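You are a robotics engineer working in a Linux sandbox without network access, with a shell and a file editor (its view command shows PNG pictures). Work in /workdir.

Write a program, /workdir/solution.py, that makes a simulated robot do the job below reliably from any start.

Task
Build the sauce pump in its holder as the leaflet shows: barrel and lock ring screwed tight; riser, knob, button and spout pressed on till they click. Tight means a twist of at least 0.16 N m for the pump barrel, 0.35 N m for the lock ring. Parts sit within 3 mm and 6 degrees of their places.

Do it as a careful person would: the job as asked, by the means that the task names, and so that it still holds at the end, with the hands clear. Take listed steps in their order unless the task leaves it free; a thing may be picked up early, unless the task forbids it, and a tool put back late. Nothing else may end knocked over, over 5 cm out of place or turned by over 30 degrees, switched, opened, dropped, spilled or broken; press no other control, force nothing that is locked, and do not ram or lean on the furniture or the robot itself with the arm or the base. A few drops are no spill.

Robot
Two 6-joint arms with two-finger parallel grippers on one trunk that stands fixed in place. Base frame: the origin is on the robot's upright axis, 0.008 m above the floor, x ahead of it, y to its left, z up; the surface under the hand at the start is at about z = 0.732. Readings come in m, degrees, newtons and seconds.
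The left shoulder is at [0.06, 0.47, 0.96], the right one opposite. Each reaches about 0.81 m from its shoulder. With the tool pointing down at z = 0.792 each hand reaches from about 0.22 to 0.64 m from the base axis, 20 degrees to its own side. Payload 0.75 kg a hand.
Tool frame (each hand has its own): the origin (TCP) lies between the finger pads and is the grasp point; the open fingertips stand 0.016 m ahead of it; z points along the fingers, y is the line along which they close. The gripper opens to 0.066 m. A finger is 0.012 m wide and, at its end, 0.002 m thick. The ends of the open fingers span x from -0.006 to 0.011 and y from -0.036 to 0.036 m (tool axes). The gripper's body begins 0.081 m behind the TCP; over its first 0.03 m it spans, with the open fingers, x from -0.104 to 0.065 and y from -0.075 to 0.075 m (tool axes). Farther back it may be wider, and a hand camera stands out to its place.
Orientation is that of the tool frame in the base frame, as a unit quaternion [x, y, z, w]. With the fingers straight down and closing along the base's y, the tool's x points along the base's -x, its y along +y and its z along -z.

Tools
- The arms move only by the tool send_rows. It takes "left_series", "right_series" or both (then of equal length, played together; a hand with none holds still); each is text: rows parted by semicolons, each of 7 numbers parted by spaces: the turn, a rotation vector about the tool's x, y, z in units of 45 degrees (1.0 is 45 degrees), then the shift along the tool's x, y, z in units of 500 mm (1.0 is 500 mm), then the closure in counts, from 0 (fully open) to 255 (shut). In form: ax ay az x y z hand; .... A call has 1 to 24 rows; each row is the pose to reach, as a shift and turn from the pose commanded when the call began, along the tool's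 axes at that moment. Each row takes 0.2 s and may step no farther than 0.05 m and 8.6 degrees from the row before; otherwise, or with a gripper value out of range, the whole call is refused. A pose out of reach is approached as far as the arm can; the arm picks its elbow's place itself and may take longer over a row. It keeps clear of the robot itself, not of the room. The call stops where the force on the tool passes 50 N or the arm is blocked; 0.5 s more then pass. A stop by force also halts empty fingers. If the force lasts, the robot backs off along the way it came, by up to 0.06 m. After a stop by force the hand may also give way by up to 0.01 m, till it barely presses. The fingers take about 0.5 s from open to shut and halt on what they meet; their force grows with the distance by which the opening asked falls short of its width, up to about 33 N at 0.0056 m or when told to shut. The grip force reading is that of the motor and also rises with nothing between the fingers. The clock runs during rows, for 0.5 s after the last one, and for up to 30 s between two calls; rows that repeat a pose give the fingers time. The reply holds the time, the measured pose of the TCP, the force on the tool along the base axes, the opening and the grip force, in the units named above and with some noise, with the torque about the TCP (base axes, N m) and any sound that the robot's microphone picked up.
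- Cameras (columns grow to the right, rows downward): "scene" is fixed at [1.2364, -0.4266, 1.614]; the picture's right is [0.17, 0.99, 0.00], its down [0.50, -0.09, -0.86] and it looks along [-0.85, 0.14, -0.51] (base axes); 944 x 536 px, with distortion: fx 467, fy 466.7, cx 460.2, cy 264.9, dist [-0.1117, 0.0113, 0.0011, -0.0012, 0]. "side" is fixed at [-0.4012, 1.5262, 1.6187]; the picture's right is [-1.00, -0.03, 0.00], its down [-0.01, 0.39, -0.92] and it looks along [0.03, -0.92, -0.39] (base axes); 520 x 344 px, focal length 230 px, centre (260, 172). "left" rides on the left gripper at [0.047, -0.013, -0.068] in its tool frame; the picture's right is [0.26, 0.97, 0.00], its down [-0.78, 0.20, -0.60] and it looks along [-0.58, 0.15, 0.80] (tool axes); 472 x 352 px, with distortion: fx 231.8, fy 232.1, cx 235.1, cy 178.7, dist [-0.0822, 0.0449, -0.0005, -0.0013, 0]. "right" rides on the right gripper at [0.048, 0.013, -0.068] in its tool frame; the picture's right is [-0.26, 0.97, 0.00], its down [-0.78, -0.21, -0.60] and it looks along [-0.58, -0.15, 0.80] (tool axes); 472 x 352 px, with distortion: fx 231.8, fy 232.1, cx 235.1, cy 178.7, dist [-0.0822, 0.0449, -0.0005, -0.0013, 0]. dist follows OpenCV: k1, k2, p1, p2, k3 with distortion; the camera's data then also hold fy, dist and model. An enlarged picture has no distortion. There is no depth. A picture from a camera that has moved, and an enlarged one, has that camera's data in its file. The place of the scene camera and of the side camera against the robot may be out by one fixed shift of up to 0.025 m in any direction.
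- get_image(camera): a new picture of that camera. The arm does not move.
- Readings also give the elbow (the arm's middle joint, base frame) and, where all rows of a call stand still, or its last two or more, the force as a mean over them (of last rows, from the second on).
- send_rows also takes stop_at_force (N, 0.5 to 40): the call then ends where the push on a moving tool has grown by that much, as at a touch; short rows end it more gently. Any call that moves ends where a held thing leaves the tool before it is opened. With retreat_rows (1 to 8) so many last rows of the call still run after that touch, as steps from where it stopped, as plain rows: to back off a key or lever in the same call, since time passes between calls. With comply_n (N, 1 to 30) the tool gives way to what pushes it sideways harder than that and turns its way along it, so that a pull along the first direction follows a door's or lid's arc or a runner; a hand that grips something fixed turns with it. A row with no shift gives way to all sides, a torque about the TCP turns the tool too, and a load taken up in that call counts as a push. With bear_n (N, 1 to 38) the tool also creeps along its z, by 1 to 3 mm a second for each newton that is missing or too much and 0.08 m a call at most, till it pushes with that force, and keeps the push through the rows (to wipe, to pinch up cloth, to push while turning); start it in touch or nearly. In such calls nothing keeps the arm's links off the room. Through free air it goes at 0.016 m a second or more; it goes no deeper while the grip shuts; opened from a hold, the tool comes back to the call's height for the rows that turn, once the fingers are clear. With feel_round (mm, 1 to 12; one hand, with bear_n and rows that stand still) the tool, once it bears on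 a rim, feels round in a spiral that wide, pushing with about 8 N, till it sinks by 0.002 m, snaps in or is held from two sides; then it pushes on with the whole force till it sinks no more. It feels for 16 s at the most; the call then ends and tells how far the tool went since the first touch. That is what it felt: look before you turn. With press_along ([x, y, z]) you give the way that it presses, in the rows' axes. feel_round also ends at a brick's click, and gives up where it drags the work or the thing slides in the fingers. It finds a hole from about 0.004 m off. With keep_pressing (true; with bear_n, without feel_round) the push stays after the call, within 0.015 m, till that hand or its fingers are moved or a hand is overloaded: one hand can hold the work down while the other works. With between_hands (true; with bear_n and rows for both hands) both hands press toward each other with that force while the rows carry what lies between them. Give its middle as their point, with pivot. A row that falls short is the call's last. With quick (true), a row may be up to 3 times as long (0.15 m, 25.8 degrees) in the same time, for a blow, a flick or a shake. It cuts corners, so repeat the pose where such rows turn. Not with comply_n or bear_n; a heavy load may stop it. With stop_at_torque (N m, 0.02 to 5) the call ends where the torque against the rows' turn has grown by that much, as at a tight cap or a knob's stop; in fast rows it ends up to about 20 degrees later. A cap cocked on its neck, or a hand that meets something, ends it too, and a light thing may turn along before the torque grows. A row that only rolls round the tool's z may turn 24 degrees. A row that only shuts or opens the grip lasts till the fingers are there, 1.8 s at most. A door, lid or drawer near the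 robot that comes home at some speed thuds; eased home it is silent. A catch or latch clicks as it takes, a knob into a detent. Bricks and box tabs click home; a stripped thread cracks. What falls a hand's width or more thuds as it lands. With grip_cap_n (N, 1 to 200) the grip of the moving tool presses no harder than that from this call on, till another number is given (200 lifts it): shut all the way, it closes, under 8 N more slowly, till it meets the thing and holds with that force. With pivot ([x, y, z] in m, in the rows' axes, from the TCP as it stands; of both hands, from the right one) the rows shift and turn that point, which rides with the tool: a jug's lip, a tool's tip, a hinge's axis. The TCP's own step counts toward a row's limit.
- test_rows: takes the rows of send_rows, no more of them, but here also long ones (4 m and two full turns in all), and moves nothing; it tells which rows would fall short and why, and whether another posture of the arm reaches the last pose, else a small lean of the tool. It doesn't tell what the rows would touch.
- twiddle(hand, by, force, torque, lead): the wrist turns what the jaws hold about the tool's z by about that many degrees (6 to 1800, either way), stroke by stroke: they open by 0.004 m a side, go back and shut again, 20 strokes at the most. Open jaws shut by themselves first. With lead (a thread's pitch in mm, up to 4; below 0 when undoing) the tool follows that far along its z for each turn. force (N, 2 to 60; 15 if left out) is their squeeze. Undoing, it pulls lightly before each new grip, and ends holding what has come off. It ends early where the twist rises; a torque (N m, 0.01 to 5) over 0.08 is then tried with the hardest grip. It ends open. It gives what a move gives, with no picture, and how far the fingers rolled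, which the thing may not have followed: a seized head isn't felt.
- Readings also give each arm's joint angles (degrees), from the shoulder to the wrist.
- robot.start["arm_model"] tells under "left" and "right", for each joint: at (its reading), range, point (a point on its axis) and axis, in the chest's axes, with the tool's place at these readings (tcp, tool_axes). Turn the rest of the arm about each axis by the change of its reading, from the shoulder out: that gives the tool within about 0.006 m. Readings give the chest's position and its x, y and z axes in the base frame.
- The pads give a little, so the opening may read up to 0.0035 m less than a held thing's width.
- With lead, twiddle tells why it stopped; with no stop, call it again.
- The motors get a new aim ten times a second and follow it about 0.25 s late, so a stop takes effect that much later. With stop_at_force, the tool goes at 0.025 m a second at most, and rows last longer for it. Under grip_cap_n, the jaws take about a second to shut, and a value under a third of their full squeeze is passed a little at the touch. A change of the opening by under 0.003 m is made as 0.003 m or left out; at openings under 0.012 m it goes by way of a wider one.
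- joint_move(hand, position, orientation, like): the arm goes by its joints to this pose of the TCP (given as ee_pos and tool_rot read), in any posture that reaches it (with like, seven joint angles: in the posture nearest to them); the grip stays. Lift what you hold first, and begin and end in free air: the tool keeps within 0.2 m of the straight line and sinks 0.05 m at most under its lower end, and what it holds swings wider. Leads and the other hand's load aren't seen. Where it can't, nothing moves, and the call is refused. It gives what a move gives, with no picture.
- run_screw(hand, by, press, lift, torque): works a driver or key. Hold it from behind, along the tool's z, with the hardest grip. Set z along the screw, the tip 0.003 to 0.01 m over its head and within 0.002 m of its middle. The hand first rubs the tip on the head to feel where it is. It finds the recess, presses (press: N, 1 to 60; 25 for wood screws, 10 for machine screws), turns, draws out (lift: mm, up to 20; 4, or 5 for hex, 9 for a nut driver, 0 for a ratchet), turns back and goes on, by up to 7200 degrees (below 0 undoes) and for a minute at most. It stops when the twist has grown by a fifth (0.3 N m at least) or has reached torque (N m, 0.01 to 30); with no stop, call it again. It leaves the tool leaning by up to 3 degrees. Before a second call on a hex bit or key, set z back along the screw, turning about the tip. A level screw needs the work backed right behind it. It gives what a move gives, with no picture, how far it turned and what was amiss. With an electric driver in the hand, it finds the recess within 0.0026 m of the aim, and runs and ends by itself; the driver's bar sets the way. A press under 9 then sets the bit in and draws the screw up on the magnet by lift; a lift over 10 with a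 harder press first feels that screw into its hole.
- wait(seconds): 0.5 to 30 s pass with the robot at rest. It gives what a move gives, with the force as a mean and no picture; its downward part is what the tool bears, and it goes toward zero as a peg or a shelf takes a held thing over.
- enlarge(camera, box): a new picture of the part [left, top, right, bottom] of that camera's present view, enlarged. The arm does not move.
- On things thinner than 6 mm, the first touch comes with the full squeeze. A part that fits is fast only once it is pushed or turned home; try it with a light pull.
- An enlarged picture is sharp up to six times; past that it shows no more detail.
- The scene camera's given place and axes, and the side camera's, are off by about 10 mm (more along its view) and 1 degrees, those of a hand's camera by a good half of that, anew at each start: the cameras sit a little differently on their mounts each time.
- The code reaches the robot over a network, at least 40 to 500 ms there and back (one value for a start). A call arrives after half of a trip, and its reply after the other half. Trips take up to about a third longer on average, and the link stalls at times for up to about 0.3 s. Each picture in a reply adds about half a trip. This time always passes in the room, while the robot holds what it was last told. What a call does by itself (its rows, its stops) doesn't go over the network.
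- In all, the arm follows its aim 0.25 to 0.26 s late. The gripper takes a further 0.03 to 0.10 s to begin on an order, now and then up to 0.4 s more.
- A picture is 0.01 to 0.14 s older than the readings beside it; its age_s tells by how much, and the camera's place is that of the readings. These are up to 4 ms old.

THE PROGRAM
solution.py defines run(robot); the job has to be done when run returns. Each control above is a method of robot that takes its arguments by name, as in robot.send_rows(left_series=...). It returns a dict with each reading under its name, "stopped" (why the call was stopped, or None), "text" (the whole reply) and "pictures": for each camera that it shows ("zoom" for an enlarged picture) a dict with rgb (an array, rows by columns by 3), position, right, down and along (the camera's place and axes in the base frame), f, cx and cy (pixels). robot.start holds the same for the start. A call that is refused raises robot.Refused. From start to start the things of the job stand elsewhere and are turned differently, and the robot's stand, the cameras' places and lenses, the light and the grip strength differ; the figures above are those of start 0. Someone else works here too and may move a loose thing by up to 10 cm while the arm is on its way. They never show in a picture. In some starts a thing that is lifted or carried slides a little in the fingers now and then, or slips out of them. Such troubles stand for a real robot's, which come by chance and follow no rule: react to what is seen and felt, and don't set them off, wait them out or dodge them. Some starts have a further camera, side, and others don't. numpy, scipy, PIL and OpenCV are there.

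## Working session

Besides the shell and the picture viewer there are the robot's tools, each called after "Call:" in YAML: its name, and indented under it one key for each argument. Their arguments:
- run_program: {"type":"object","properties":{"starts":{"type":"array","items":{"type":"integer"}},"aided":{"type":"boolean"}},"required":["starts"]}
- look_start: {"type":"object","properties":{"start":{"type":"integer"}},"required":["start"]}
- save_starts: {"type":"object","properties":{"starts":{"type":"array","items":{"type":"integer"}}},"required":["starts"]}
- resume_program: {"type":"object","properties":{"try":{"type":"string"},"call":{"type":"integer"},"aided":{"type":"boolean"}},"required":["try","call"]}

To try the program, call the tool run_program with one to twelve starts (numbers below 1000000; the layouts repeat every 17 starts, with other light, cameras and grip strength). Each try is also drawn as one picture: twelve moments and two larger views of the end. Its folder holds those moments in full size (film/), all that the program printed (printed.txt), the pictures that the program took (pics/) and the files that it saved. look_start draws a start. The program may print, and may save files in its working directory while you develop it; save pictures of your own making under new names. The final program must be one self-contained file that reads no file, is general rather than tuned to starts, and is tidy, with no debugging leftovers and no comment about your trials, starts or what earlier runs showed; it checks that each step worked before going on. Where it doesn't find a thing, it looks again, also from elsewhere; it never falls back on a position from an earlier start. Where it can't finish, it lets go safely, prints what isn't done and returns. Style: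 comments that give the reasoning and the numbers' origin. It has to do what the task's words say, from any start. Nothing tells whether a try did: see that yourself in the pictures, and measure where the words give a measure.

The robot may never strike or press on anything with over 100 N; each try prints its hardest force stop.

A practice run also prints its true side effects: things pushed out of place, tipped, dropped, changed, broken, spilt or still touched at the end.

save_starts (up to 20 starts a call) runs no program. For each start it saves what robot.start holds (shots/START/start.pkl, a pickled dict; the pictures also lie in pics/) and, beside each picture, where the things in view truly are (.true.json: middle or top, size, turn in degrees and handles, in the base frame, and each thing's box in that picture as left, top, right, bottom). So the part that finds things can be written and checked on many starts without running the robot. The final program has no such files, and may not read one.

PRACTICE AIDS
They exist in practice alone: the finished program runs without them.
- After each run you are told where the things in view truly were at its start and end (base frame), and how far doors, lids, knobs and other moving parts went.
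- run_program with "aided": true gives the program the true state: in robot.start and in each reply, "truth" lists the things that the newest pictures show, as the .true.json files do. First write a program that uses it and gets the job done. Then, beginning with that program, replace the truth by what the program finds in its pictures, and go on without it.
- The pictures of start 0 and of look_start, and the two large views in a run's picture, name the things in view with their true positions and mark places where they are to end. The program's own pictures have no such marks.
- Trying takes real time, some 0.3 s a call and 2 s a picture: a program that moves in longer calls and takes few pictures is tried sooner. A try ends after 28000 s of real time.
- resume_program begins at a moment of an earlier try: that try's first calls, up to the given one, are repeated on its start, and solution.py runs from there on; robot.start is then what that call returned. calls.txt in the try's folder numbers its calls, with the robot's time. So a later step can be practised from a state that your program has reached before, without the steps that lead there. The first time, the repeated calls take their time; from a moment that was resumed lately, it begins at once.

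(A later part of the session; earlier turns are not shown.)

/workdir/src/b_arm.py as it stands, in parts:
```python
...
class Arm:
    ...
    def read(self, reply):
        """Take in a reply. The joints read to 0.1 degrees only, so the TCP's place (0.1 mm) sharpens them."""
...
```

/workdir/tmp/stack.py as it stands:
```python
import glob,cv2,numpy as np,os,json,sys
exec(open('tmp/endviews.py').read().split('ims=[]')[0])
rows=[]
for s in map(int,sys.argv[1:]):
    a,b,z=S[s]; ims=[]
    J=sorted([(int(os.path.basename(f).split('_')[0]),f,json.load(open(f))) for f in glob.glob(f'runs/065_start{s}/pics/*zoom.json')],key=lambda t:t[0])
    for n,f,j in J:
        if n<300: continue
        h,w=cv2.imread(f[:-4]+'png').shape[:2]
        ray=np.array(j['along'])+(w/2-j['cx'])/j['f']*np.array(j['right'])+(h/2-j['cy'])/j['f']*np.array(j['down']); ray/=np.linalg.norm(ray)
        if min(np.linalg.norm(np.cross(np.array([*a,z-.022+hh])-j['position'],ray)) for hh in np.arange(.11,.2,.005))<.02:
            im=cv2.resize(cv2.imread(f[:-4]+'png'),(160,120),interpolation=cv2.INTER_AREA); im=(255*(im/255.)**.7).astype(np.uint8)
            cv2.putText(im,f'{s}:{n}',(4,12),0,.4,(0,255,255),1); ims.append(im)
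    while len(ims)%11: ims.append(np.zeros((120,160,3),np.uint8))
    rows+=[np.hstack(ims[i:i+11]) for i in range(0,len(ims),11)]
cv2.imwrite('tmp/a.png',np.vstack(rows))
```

Call:
run_program:
  starts: [172,173,174,175,176,177,178,179,180,181]

```text
start 172: the program ran to its end; ended at 2046 s after 863 calls; force stops 0; side effects: none; picture: runs/066_start172/film.png
truly, at the start (base frame, m): valve block middle [0.342, 0.457, 0.759], turned 86.0 degrees; valve ball middle [0.342, -0.36, 0.75], turned -137.0 degrees; valve ball middle [0.553, 0.07, 0.75], turned -60.0 degrees; return spring middle [0.595, 0.205, 0.764], turned -46.0 degrees; piston middle [0.454, 0.339, 0.795], turned 13.0 degrees; rod guide middle [0.312, 0.204, 0.754], turned -73.0 degrees; pump lid middle [0.384, -0.109, 0.749], turned 178.0 degrees; portion ring middle [0.244, -0.194, 0.746], turned -87.0 degrees; portion ring middle [0.427, -0.216, 0.746], turned 175.0 degrees; pump barrel middle [0.333, 0.091, 0.767], turned 69.0 degrees; riser pipe middle [0.347, -0.291, 0.756], turned -10.0 degrees; lock ring middle [0.508, 0.261, 0.753], turned -152.0 degrees; pump knob middle [0.642, -0.217, 0.753], turned 58.0 degrees; colour button middle [0.634, -0.134, 0.749], turned -15.0 degrees; spout middle [0.506, -0.388, 0.751], turned 4.0 degrees; drying board middle [0.525, -0.159, 0.753], turned -90.0 degrees
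truly, at the end (base frame, m): valve block middle [0.452, 0.105, 0.764], turned -92.0 degrees; piston middle [0.454, 0.132, 0.867], turned -141.0 degrees; pump lid middle [0.453, 0.111, 0.861], turned -93.0 degrees; portion ring middle [0.454, 0.133, 0.897], turned 107.0 degrees; pump barrel middle [0.453, 0.133, 0.819], turned -151.0 degrees; riser pipe middle [0.451, 0.067, 0.823], turned -94.0 degrees; lock ring middle [0.453, 0.133, 0.868], turned 172.0 degrees; pump knob middle [0.454, 0.132, 0.92], turned 34.0 degrees; colour button middle [0.454, 0.132, 0.934], turned 167.0 degrees; spout middle [0.45, 0.046, 0.878], turned -92.0 degrees; ham rose middle [0.357, -0.537, 0.754], turned -108.0 degrees; ham rose middle [0.422, -0.536, 0.754], turned 107.0 degrees; ham dish middle [0.422, -0.539, 0.749], turned -90.0 degrees; artichoke quarter middle [0.356, -0.666, 0.752], turned -99.0 degrees; artichoke quarter middle [0.421, -0.668, 0.752], turned 77.0 degrees; ham rose middle [0.487, -0.536, 0.754], turned -81.0 degrees
pump knob: it is no longer there

start 173: the program ran to its end; ended at 1835 s after 866 calls; force stops 0; side effects: none; picture: runs/066_start173/film.png
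truly, at the start (base frame, m): valve block middle [0.417, 0.457, 0.757], turned -66.0 degrees; valve ball middle [0.335, -0.138, 0.748], turned -179.0 degrees; valve ball middle [0.479, -0.008, 0.748], turned 97.0 degrees; return spring middle [0.533, 0.414, 0.762], turned -74.0 degrees; piston middle [0.345, 0.382, 0.793], turned -61.0 degrees; rod guide middle [0.419, 0.627, 0.752], turned -86.0 degrees; pump lid middle [0.337, 0.089, 0.747], turned 173.0 degrees; portion ring middle [0.472, 0.043, 0.744], turned -35.0 degrees; portion ring middle [0.384, -0.042, 0.744], turned -107.0 degrees; pump barrel middle [0.398, 0.299, 0.765], turned -176.0 degrees; riser pipe middle [0.509, 0.303, 0.757], turned 148.0 degrees; lock ring middle [0.282, 0.263, 0.751], turned -123.0 degrees; pump knob middle [0.531, -0.29, 0.751], turned 23.0 degrees; colour button middle [0.432, -0.033, 0.747], turned 128.0 degrees; spout middle [0.645, 0.167, 0.75], turned -103.0 degrees; drying board middle [0.573, -0.064, 0.751], turned -83.0 degrees
truly, at the end (base frame, m): valve block middle [0.468, 0.189, 0.762], turned -85.0 degrees; rod guide middle [0.466, 0.218, 0.87], turned -59.0 degrees; pump lid middle [0.468, 0.194, 0.859], turned -86.0 degrees; portion ring middle [0.466, 0.218, 0.886], turned 36.0 degrees; pump barrel middle [0.465, 0.217, 0.817], turned 51.0 degrees; riser pipe middle [0.472, 0.151, 0.821], turned -42.0 degrees; lock ring middle [0.465, 0.217, 0.866], turned 139.0 degrees; pump knob middle [0.466, 0.218, 0.918], turned 107.0 degrees; spout middle [0.474, 0.13, 0.876], turned -83.0 degrees; ham rose middle [0.454, -0.46, 0.752], turned -100.0 degrees; artichoke quarter middle [0.469, -0.588, 0.75], turned -92.0 degrees; ham rose middle [0.519, -0.45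, 0.752], turned 115.0 degrees; ham dish middle [0.519, -0.453, 0.747], turned -83.0 degrees; artichoke quarter middle [0.534, -0.581, 0.75], turned 85.0 degrees; artichoke dish middle [0.534, -0.582, 0.747], turned -83.0 degrees
spout: it is no longer there

start 174: the program ran to its end; ended at 2182 s after 932 calls; force stops 0; side effects: none; picture: runs/066_start174/film.png
truly, at the start (base frame, m): valve block middle [0.329, -0.041, 0.75], turned 70.0 degrees; valve ball middle [0.454, -0.425, 0.741], turned -127.0 degrees; valve ball middle [0.3, -0.283, 0.741], turned 42.0 degrees; return spring middle [0.417, 0.382, 0.755], turned 138.0 degrees; piston middle [0.451, 0.147, 0.786], turned 158.0 degrees; rod guide middle [0.322, 0.086, 0.745], turned -134.0 degrees; pump lid middle [0.418, -0.208, 0.74], turned -93.0 degrees; portion ring middle [0.296, -0.212, 0.737], turned 44.0 degrees; portion ring middle [0.503, -0.382, 0.737], turned -108.0 degrees; pump barrel middle [0.596, -0.077, 0.758], turned -1.0 degrees; riser pipe middle [0.443, -0.051, 0.752], turned -142.0 degrees; lock ring middle [0.316, 0.223, 0.744], turned -34.0 degrees; pump knob middle [0.323, -0.397, 0.744], turned -94.0 degrees; colour button middle [0.682, -0.289, 0.74], turned 57.0 degrees; spout middle [0.609, 0.113, 0.743], turned -72.0 degrees; drying board middle [0.575, -0.255, 0.744], turned -87.0 degrees
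truly, at the end (base frame, m): valve block middle [0.485, 0.005, 0.755], turned -88.0 degrees; valve ball middle [0.486, -0.033, 0.758], turned 19.0 degrees; return spring middle [0.485, 0.033, 0.782], turned 158.0 degrees; piston middle [0.484, 0.033, 0.858], turned -129.0 degrees; pump lid middle [0.485, 0.011, 0.852], turned -88.0 degrees; portion ring middle [0.484, 0.033, 0.888], turned -149.0 degrees; portion ring middle [0.484, 0.033, 0.879], turned -103.0 degrees; pump barrel middle [0.484, 0.033, 0.81], turned -104.0 degrees; lock ring middle [0.484, 0.033, 0.859], turned -2.0 degrees; pump knob middle [0.484, 0.033, 0.911], turned 58.0 degrees; colour button middle [0.484, 0.033, 0.925], turned 125.0 degrees; spout middle [0.487, -0.054, 0.869], turned -88.0 degrees; ham rose middle [0.432, -0.643, 0.745], turned -104.0 degrees; ham rose middle [0.497, -0.637, 0.745], turned 111.0 degrees; ham dish middle [0.497, -0.64, 0.74], turned -87.0 degrees
pump knob: it is no longer there
spout: it is no longer there

start 175: the program ran to its end; ended at 2233 s after 959 calls; force stops 0; side effects: none; picture: runs/066_start175/film.png
truly, at the start (base frame, m): valve block middle [0.586, 0.272, 0.759], turned -100.0 degrees; valve ball middle [0.524, 0.05, 0.755], turned 45.0 degrees; valve ball middle [0.558, -0.12, 0.758], turned 167.0 degrees; return spring middle [0.347, 0.145, 0.764], turned 123.0 degrees; piston middle [0.623, 0.168, 0.795], turned 170.0 degrees; rod guide middle [0.3, 0.222, 0.754], turned -91.0 degrees; pump lid middle [0.371, -0.107, 0.749], turned -71.0 degrees; portion ring middle [0.38, -0.285, 0.746], turned 13.0 degrees; portion ring middle [0.479, -0.255, 0.746], turned -152.0 degrees; pump barrel middle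 [0.307, 0.324, 0.767], turned 146.0 degrees; riser pipe middle [0.6, -0.047, 0.762], turned 35.0 degrees; lock ring middle [0.453, 0.463, 0.753], turned 114.0 degrees; pump knob middle [0.473, -0.408, 0.753], turned -5.0 degrees; colour button middle [0.599, -0.317, 0.749], turned -90.0 degrees; spout middle [0.569, 0.141, 0.757], turned 104.0 degrees; drying board middle [0.591, -0.162, 0.753], turned -94.0 degrees
truly, at the end (base frame, m): valve block middle [0.481, 0.066, 0.764], turned -91.0 degrees; piston middle [0.482, 0.094, 0.867], turned 109.0 degrees; pump lid middle [0.482, 0.072, 0.861], turned -91.0 degrees; pump barrel middle [0.482, 0.094, 0.819], turned 59.0 degrees; riser pipe middle [0.481, 0.028, 0.823], turned -92.0 degrees; lock ring middle [0.482, 0.094, 0.868], turned -9.0 degrees; pump knob middle [0.482, 0.094, 0.92], turned 126.0 degrees; colour button middle [0.482, 0.094, 0.934], turned 55.0 degrees; spout middle [0.48, 0.007, 0.878], turned -91.0 degrees; ham rose middle [0.392, -0.577, 0.754], turned -107.0 degrees; ham rose middle [0.457, -0.575, 0.754], turned 108.0 degrees; ham dish middle [0.457, -0.578, 0.749], turned -90.0 degrees; artichoke quarter middle [0.392, -0.706, 0.752], turned -99.0 degrees; ham rose middle [0.522, -0.574, 0.754], turned -81.0 degrees; artichoke quarter middle [0.457, -0.707, 0.752], turned 78.0 degrees; artichoke dish middle [0.457, -0.708, 0.749], turned -90.0 degrees
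pump lid: the arm met something
pump lid: the arm met something
pump lid: the arm met something
pump lid: it slipped out of the fingers
pump lid: it slipped out of the fingers
pump lid: it is no longer there

start 176: the program ran to its end; ended at 2229 s after 863 calls; force stops 0; side effects: none; picture: runs/066_start176/film.png
truly, at the start (base frame, m): valve block middle [0.326, 0.12, 0.756], turned 147.0 degrees; valve ball middle [0.689, -0.179, 0.747], turned -163.0 degrees; return spring middle [0.52, 0.294, 0.762], turned 164.0 degrees; piston middle [0.385, 0.232, 0.792], turned 126.0 degrees; rod guide middle [0.651, 0.087, 0.751], turned 29.0 degrees; pump lid middle [0.443, -0.222, 0.746], turned 96.0 degrees; portion ring middle [0.385, -0.397, 0.744], turned -5.0 degrees; portion ring middle [0.334, -0.266, 0.744], turned -50.0 degrees; pump barrel middle [0.294, 0.344, 0.764], turned 70.0 degrees; riser pipe middle [0.347, -0.075, 0.754], turned -60.0 degrees; lock ring middle [0.46, 0.149, 0.75], turned -100.0 degrees; pump knob middle [0.771, -0.411, 0.751], turned 149.0 degrees; colour button middle [0.32, -0.319, 0.747], turned 124.0 degrees; spout middle [0.602, -0.117, 0.749], turned 116.0 degrees
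truly, at the end (base frame, m): valve block middle [0.487, -0.045, 0.761], turned -86.0 degrees; return spring middle [0.485, -0.017, 0.789], turned -145.0 degrees; piston middle [0.485, -0.017, 0.864], turned -142.0 degrees; rod guide middle [0.486, -0.017, 0.869], turned 8.0 degrees; pump lid middle [0.486, -0.038, 0.858], turned -85.0 degrees; pump barrel middle [0.485, -0.017, 0.817], turned 169.0 degrees; riser pipe middle [0.49, -0.083, 0.821], turned -70.0 degrees; lock ring middle [0.485, -0.017, 0.865], turned 165.0 degrees; pump knob middle [0.485, -0.017, 0.918], turned 146.0 degrees; spout middle [0.492, -0.104, 0.875], turned -85.0 degrees; ham rose middle [0.464, -0.694, 0.751], turned -101.0 degrees
spout: it is no longer there

start 177: the program ran to its end; ended at 2500 s after 1045 calls; force stops 0; side effects: none; picture: runs/066_start177/film.png
truly, at the start (base frame, m): valve block middle [0.348, 0.148, 0.751], turned -64.0 degrees; valve ball middle [0.369, -0.04, 0.742], turned -123.0 degrees; return spring middle [0.412, 0.45, 0.756], turned 103.0 degrees; piston middle [0.58, 0.239, 0.787], turned -44.0 degrees; rod guide middle [0.333, 0.335, 0.746], turned 128.0 degrees; pump lid middle [0.383, -0.145, 0.741], turned -95.0 degrees; portion ring middle [0.37, -0.255, 0.738], turned -135.0 degrees; portion ring middle [0.391, 0.017, 0.738], turned 172.0 degrees; pump barrel middle [0.447, 0.342, 0.759], turned 76.0 degrees; riser pipe middle [0.332, -0.397, 0.749], turned 0.0 degrees; lock ring middle [0.628, -0.022, 0.745], turned 142.0 degrees; pump knob middle [0.548, -0.386, 0.745], turned -97.0 degrees; colour button middle [0.678, -0.162, 0.742], turned 121.0 degrees; spout middle [0.279, -0.297, 0.744], turned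 -10.0 degrees; drying board middle [0.54, -0.23, 0.745], turned -95.0 degrees
truly, at the end (base frame, m): valve block middle [0.491, 0.04, 0.756], turned -97.0 degrees; return spring middle [0.494, 0.068, 0.783], turned -161.0 degrees; piston middle [0.494, 0.068, 0.859], turned 146.0 degrees; rod guide middle [0.494, 0.068, 0.864], turned 0.0 degrees; pump lid middle [0.492, 0.046, 0.853], turned -96.0 degrees; portion ring middle [0.494, 0.069, 0.89], turned 61.0 degrees; pump barrel middle [0.494, 0.068, 0.812], turned -157.0 degrees; riser pipe middle [0.487, 0.002, 0.816], turned -4.0 degrees; lock ring middle [0.494, 0.068, 0.86], turned 152.0 degrees; pump knob middle [0.494, 0.068, 0.913], turned 10.0 degrees; colour button middle [0.494, 0.068, 0.927], turned 165.0 degrees; spout middle [0.484, -0.019, 0.87], turned -97.0 degrees; ham rose middle [0.34, -0.592, 0.746], turned -113.0 degrees; ham rose middle [0.405, -0.596, 0.746], turned 102.0 degrees; ham dish middle [0.405, -0.599, 0.741], turned -95.0 degrees; artichoke quarter middle [0.328, -0.72, 0.744], turned -104.0 degrees
riser pipe: it is no longer there
pump lid: it slipped out of the fingers
pump lid: it has shifted in the fingers
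pump lid: it does not show at its place
pump lid: it has shifted in the fingers

start 178: the program ran to its end; ended at 2373 s after 1075 calls; force stops 0; side effects: none; picture: runs/066_start178/film.png
truly, at the start (base frame, m): valve block middle [0.308, 0.053, 0.75], turned 79.0 degrees; valve ball middle [0.375, -0.371, 0.747], turned -40.0 degrees; valve ball middle [0.519, -0.123, 0.746], turned -116.0 degrees; return spring middle [0.547, 0.17, 0.755], turned -98.0 degrees; piston middle [0.507, 0.092, 0.786], turned 20.0 degrees; rod guide middle [0.409, 0.174, 0.745], turned -103.0 degrees; pump lid middle [0.368, -0.253, 0.74], turned 88.0 degrees; portion ring middle [0.485, -0.394, 0.737], turned -99.0 degrees; portion ring middle [0.375, -0.371, 0.737], turned -77.0 degrees; pump barrel middle [0.414, 0.092, 0.758], turned -168.0 degrees; riser pipe middle [0.712, -0.286, 0.748], turned -154.0 degrees; lock ring middle [0.627, 0.016, 0.744], turned 146.0 degrees; pump knob middle [0.647, -0.101, 0.744], turned 60.0 degrees; colour button middle [0.478, -0.472, 0.74], turned -101.0 degrees; spout middle [0.515, -0.326, 0.743], turned -60.0 degrees; drying board middle [0.594, -0.309, 0.744], turned -88.0 degrees
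truly, at the end (base frame, m): valve block middle [0.512, -0.046, 0.755], turned -90.0 degrees; pump lid middle [0.511, -0.04, 0.852], turned -89.0 degrees; portion ring middle [0.511, -0.017, 0.889], turned 27.0 degrees; pump barrel middle [0.512, -0.018, 0.81], turned 179.0 degrees; riser pipe middle [0.512, -0.084, 0.814], turned -91.0 degrees; lock ring middle [0.512, -0.018, 0.859], turned -112.0 degrees; pump knob middle [0.511, -0.018, 0.911], turned -131.0 degrees; colour button middle [0.511, -0.018, 0.925], turned 82.0 degrees; spout middle [0.513, -0.106, 0.869], turned -88.0 degrees; ham rose middle [0.44, -0.692, 0.745], turned -105.0 degrees; ham rose middle [0.505, -0.688, 0.745], turned 110.0 degrees
pump barrel: it has shifted in the fingers
riser pipe: it slipped out of the fingers

start 179: the program ran to its end; ended at 1875 s after 825 calls; force stops 0; side effects: none; picture: runs/066_start179/film.png
truly, at the start (base frame, m): valve block middle [0.328, -0.08, 0.748], turned -172.0 degrees; valve ball middle [0.577, -0.362, 0.747], turned 154.0 degrees; valve ball middle [0.574, -0.154, 0.739], turned 12.0 degrees; return spring middle [0.357, 0.1, 0.754], turned -36.0 degrees; piston middle [0.288, 0.053, 0.784], turned -24.0 degrees; rod guide middle [0.297, 0.182, 0.743], turned 175.0 degrees; pump lid middle [0.353, -0.29, 0.738], turned -145.0 degrees; portion ring middle [0.533, -0.207, 0.736], turned -99.0 degrees; portion ring middle [0.3, -0.473, 0.736], turned -168.0 degrees; pump barrel middle [0.475, 0.287, 0.756], turned -96.0 degrees; riser pipe middle [0.463, -0.079, 0.754], turned 168.0 degrees; lock ring middle [0.555, 0.155, 0.742], turned 112.0 degrees; pump knob middle [0.634, -0.393, 0.743], turned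 -158.0 degrees; colour button middle [0.669, -0.296, 0.739], turned 88.0 degrees; spout middle [0.421, -0.482, 0.741], turned -137.0 degrees; drying board middle [0.543, -0.388, 0.742], turned -87.0 degrees
truly, at the end (base frame, m): valve block middle [0.46, -0.08, 0.753], turned -91.0 degrees; return spring middle [0.46, -0.051, 0.781], turned -97.0 degrees; piston middle [0.46, -0.052, 0.856], turned -97.0 degrees; rod guide middle [0.461, -0.052, 0.861], turned 36.0 degrees; pump lid middle [0.46, -0.074, 0.85], turned -91.0 degrees; portion ring middle [0.46, -0.052, 0.878], turned -126.0 degrees; portion ring middle [0.461, -0.052, 0.887], turned 28.0 degrees; pump barrel middle [0.46, -0.052, 0.809], turned 148.0 degrees; riser pipe middle [0.459, -0.118, 0.813], turned -14.0 degrees; lock ring middle [0.46, -0.052, 0.857], turned 23.0 degrees; pump knob middle [0.46, -0.052, 0.91], turned 179.0 degrees; colour button middle [0.46, -0.052, 0.924], turned -175.0 degrees; spout middle [0.459, -0.139, 0.867], turned -89.0 degrees; ham rose middle [0.375, -0.723, 0.743], turned -107.0 degrees; ham rose middle [0.44, -0.721, 0.743], turned 108.0 degrees; ham dish middle [0.44, -0.724, 0.738], turned -90.0 degrees

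start 180: the program ran to its end; ended at 2149 s after 934 calls; force stops 0; side effects: none; picture: runs/066_start180/film.png
truly, at the start (base frame, m): valve block middle [0.307, -0.087, 0.752], turned 78.0 degrees; valve ball middle [0.362, -0.47, 0.743], turned -161.0 degrees; valve ball middle [0.585, -0.464, 0.751], turned 149.0 degrees; return spring middle [0.379, 0.043, 0.757], turned -23.0 degrees; piston middle [0.451, 0.066, 0.788], turned -131.0 degrees; rod guide middle [0.263, 0.087, 0.747], turned -172.0 degrees; pump lid middle [0.381, -0.355, 0.742], turned 79.0 degrees; portion ring middle [0.329, -0.59, 0.739], turned -146.0 degrees; portion ring middle [0.559, -0.638, 0.739], turned -152.0 degrees; pump barrel middle [0.375, 0.227, 0.76], turned -160.0 degrees; riser pipe middle [0.43, -0.077, 0.752], turned 57.0 degrees; lock ring middle [0.579, -0.022, 0.746], turned -62.0 degrees; pump knob middle [0.77, -0.475, 0.746], turned 119.0 degrees; colour button middle [0.358, -0.517, 0.742], turned 115.0 degrees; spout middle [0.573, -0.181, 0.745], turned 125.0 degrees; drying board middle [0.552, -0.472, 0.746], turned -91.0 degrees
truly, at the end (base frame, m): valve block middle [0.46, -0.176, 0.757], turned -90.0 degrees; return spring middle [0.46, -0.148, 0.784], turned -157.0 degrees; piston middle [0.46, -0.148, 0.86], turned 111.0 degrees; rod guide middle [0.46, -0.148, 0.866], turned 157.0 degrees; pump lid middle [0.46, -0.17, 0.854], turned -90.0 degrees; portion ring middle [0.461, -0.148, 0.892], turned -177.0 degrees; pump barrel middle [0.46, -0.148, 0.812], turned -30.0 degrees; riser pipe middle [0.46, -0.214, 0.816], turned 59.0 degrees; lock ring middle [0.46, -0.148, 0.861], turned -71.0 degrees; pump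 knob middle [0.46, -0.148, 0.913], turned -157.0 degrees; colour button middle [0.46, -0.148, 0.927], turned 28.0 degrees; spout middle [0.461, -0.236, 0.871], turned -88.0 degrees; drying board middle [0.552, -0.472, 0.746], turned -91.0 degrees
riser pipe: it slipped out of the fingers
pump lid: it is no longer there
spout: it slipped out of the fingers

start 181: the program ran to its end; ended at 2159 s after 971 calls; force stops 0; side effects: none; picture: runs/066_start181/film.png
truly, at the start (base frame, m): valve block middle [0.352, -0.082, 0.749], turned -169.0 degrees; valve ball middle [0.331, -0.46, 0.74], turned 151.0 degrees; return spring middle [0.491, 0.13, 0.755], turned 71.0 degrees; piston middle [0.587, 0.004, 0.785], turned -140.0 degrees; rod guide middle [0.41, 0.164, 0.744], turned 19.0 degrees; pump lid middle [0.395, -0.317, 0.739], turned -139.0 degrees; portion ring middle [0.44, -0.607, 0.737], turned 170.0 degrees; pump barrel middle [0.451, 0.0, 0.758], turned 92.0 degrees; riser pipe middle [0.352, -0.543, 0.747], turned -6.0 degrees; lock ring middle [0.519, 0.24, 0.743], turned 43.0 degrees; pump knob middle [0.639, -0.153, 0.744], turned 115.0 degrees; spout middle [0.516, -0.682, 0.742], turned -174.0 degrees; drying board middle [0.601, -0.436, 0.743], turned -87.0 degrees
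truly, at the end (base frame, m): valve block middle [0.513, -0.176, 0.754], turned -89.0 degrees; return spring middle [0.513, -0.148, 0.782], turned -114.0 degrees; piston middle [0.512, -0.149, 0.857], turned 129.0 degrees; rod guide middle [0.512, -0.148, 0.863], turned -180.0 degrees; pump lid middle [0.513, -0.17, 0.852], turned -89.0 degrees; pump barrel middle [0.512, -0.148, 0.81], turned 138.0 degrees; riser pipe middle [0.513, -0.214, 0.814], turned -86.0 degrees; lock ring middle [0.512, -0.148, 0.859], turned -129.0 degrees; pump knob middle [0.512, -0.149, 0.911], turned -112.0 degrees; spout middle [0.514, -0.236, 0.868], turned -88.0 degrees
valve block: it slipped out of the fingers
pump barrel: it has shifted in the fingers
pump lid: it has shifted in the fingers
```

```bash
cd /workdir
python3 - <<'EOF'
t=open('tmp/endviews.py').read()
a=t.index('S={'); b=t.index('ims=[]')
S="""S={172:[(.453,.133),(.451,.067),.764],173:[(.465,.217),(.472,.151),.762],174:[(.484,.033),(.486,-.033),.755],175:[(.482,.094),(.481,.028),.764],176:[(.485,-.017),(.49,-.083),.761],
177:[(.494,.068),(.487,.002),.756],178:[(.512,-.018),(.512,-.084),.755],179:[(.46,-.052),(.459,-.118),.753],180:[(.46,-.148),(.46,-.214),.757],181:[(.512,-.148),(.513,-.214),.754]}
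"""
open('tmp/endviews.py','w').write((t[:a]+S+t[b:]).replace('065_','066_'))
u=open('tmp/stack.py').read(); open('tmp/stack.py','w').write(u.replace('065_','066_'))
EOF
python3 tmp/endviews.py >/dev/null; python3 tmp/stack.py 172 173 174 175 176; cp tmp/a.png tmp/c.png;  python3 tmp/stack.py 177 178 180 181; grep -n "met something" -B25 -A6 src/b_arm.py
```

```text
151-                np.radians([0.16, 1.2 * reach + 0.52, 0.35, 0.17, 0.2, 0.2]) * self.stickiness)
152-
153-    def steps(self, start, end):
154-        """Aims from start to end, halved until each is within what a row may step."""
155-        shift, turn = distance(self.forward(start), self.forward(end))
156-        if shift < 0.048 and turn < 8.3:
157-            return [end]
158-        return self.steps(start, (start + end) / 2) + self.steps((start + end) / 2, end)
159-
160-    def send(self, aims):
161-        """Play aims as rows."""
162-        rows = [row for start, end in zip([self.aim, *aims], aims) for row in self.steps(start, end)]
163-        for first in range(0, len(rows), 24):
164-            origin, text = inverse(self.forward(self.aim)), []
165-            for aim in rows[first:first + 24]:
166-                step = origin @ self.forward(aim)
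167-                numbers = np.r_[np.degrees(rotvec(step[:3, :3])) / 45, step[:3, 3] / 0.5]
168-                text.append(" ".join(f"{n:.5f}" for n in numbers) + f" {self.closure}")
169-            self.aim = aim
170-            self.read(self.robot.send_rows(**{self.name + "_series": ";".join(text)}))
171-            self.taxed = self.labours() or self.taxed and self.load > 0
172-            if self.reply["stopped"]:
173-                self.aim, self.doubt = self.motors.copy(), np.full(6, 8.0)
174-                if "left the tool" in self.reply["stopped"]:
175-                    raise Lost("it slipped out of the fingers")
176:                raise Trouble("the arm met something")
177-            if "out of reach" in self.reply["text"]:
178-                self.aim, self.doubt = self.motors - self.friction(self.motors)[0], np.full(6, 8.0)
179-                raise Trouble("the arm does not reach there")
180-
181-    def labours(self):
182-        """Whether a heavy load makes the shoulder trail its aim by more than friction explains."""
```

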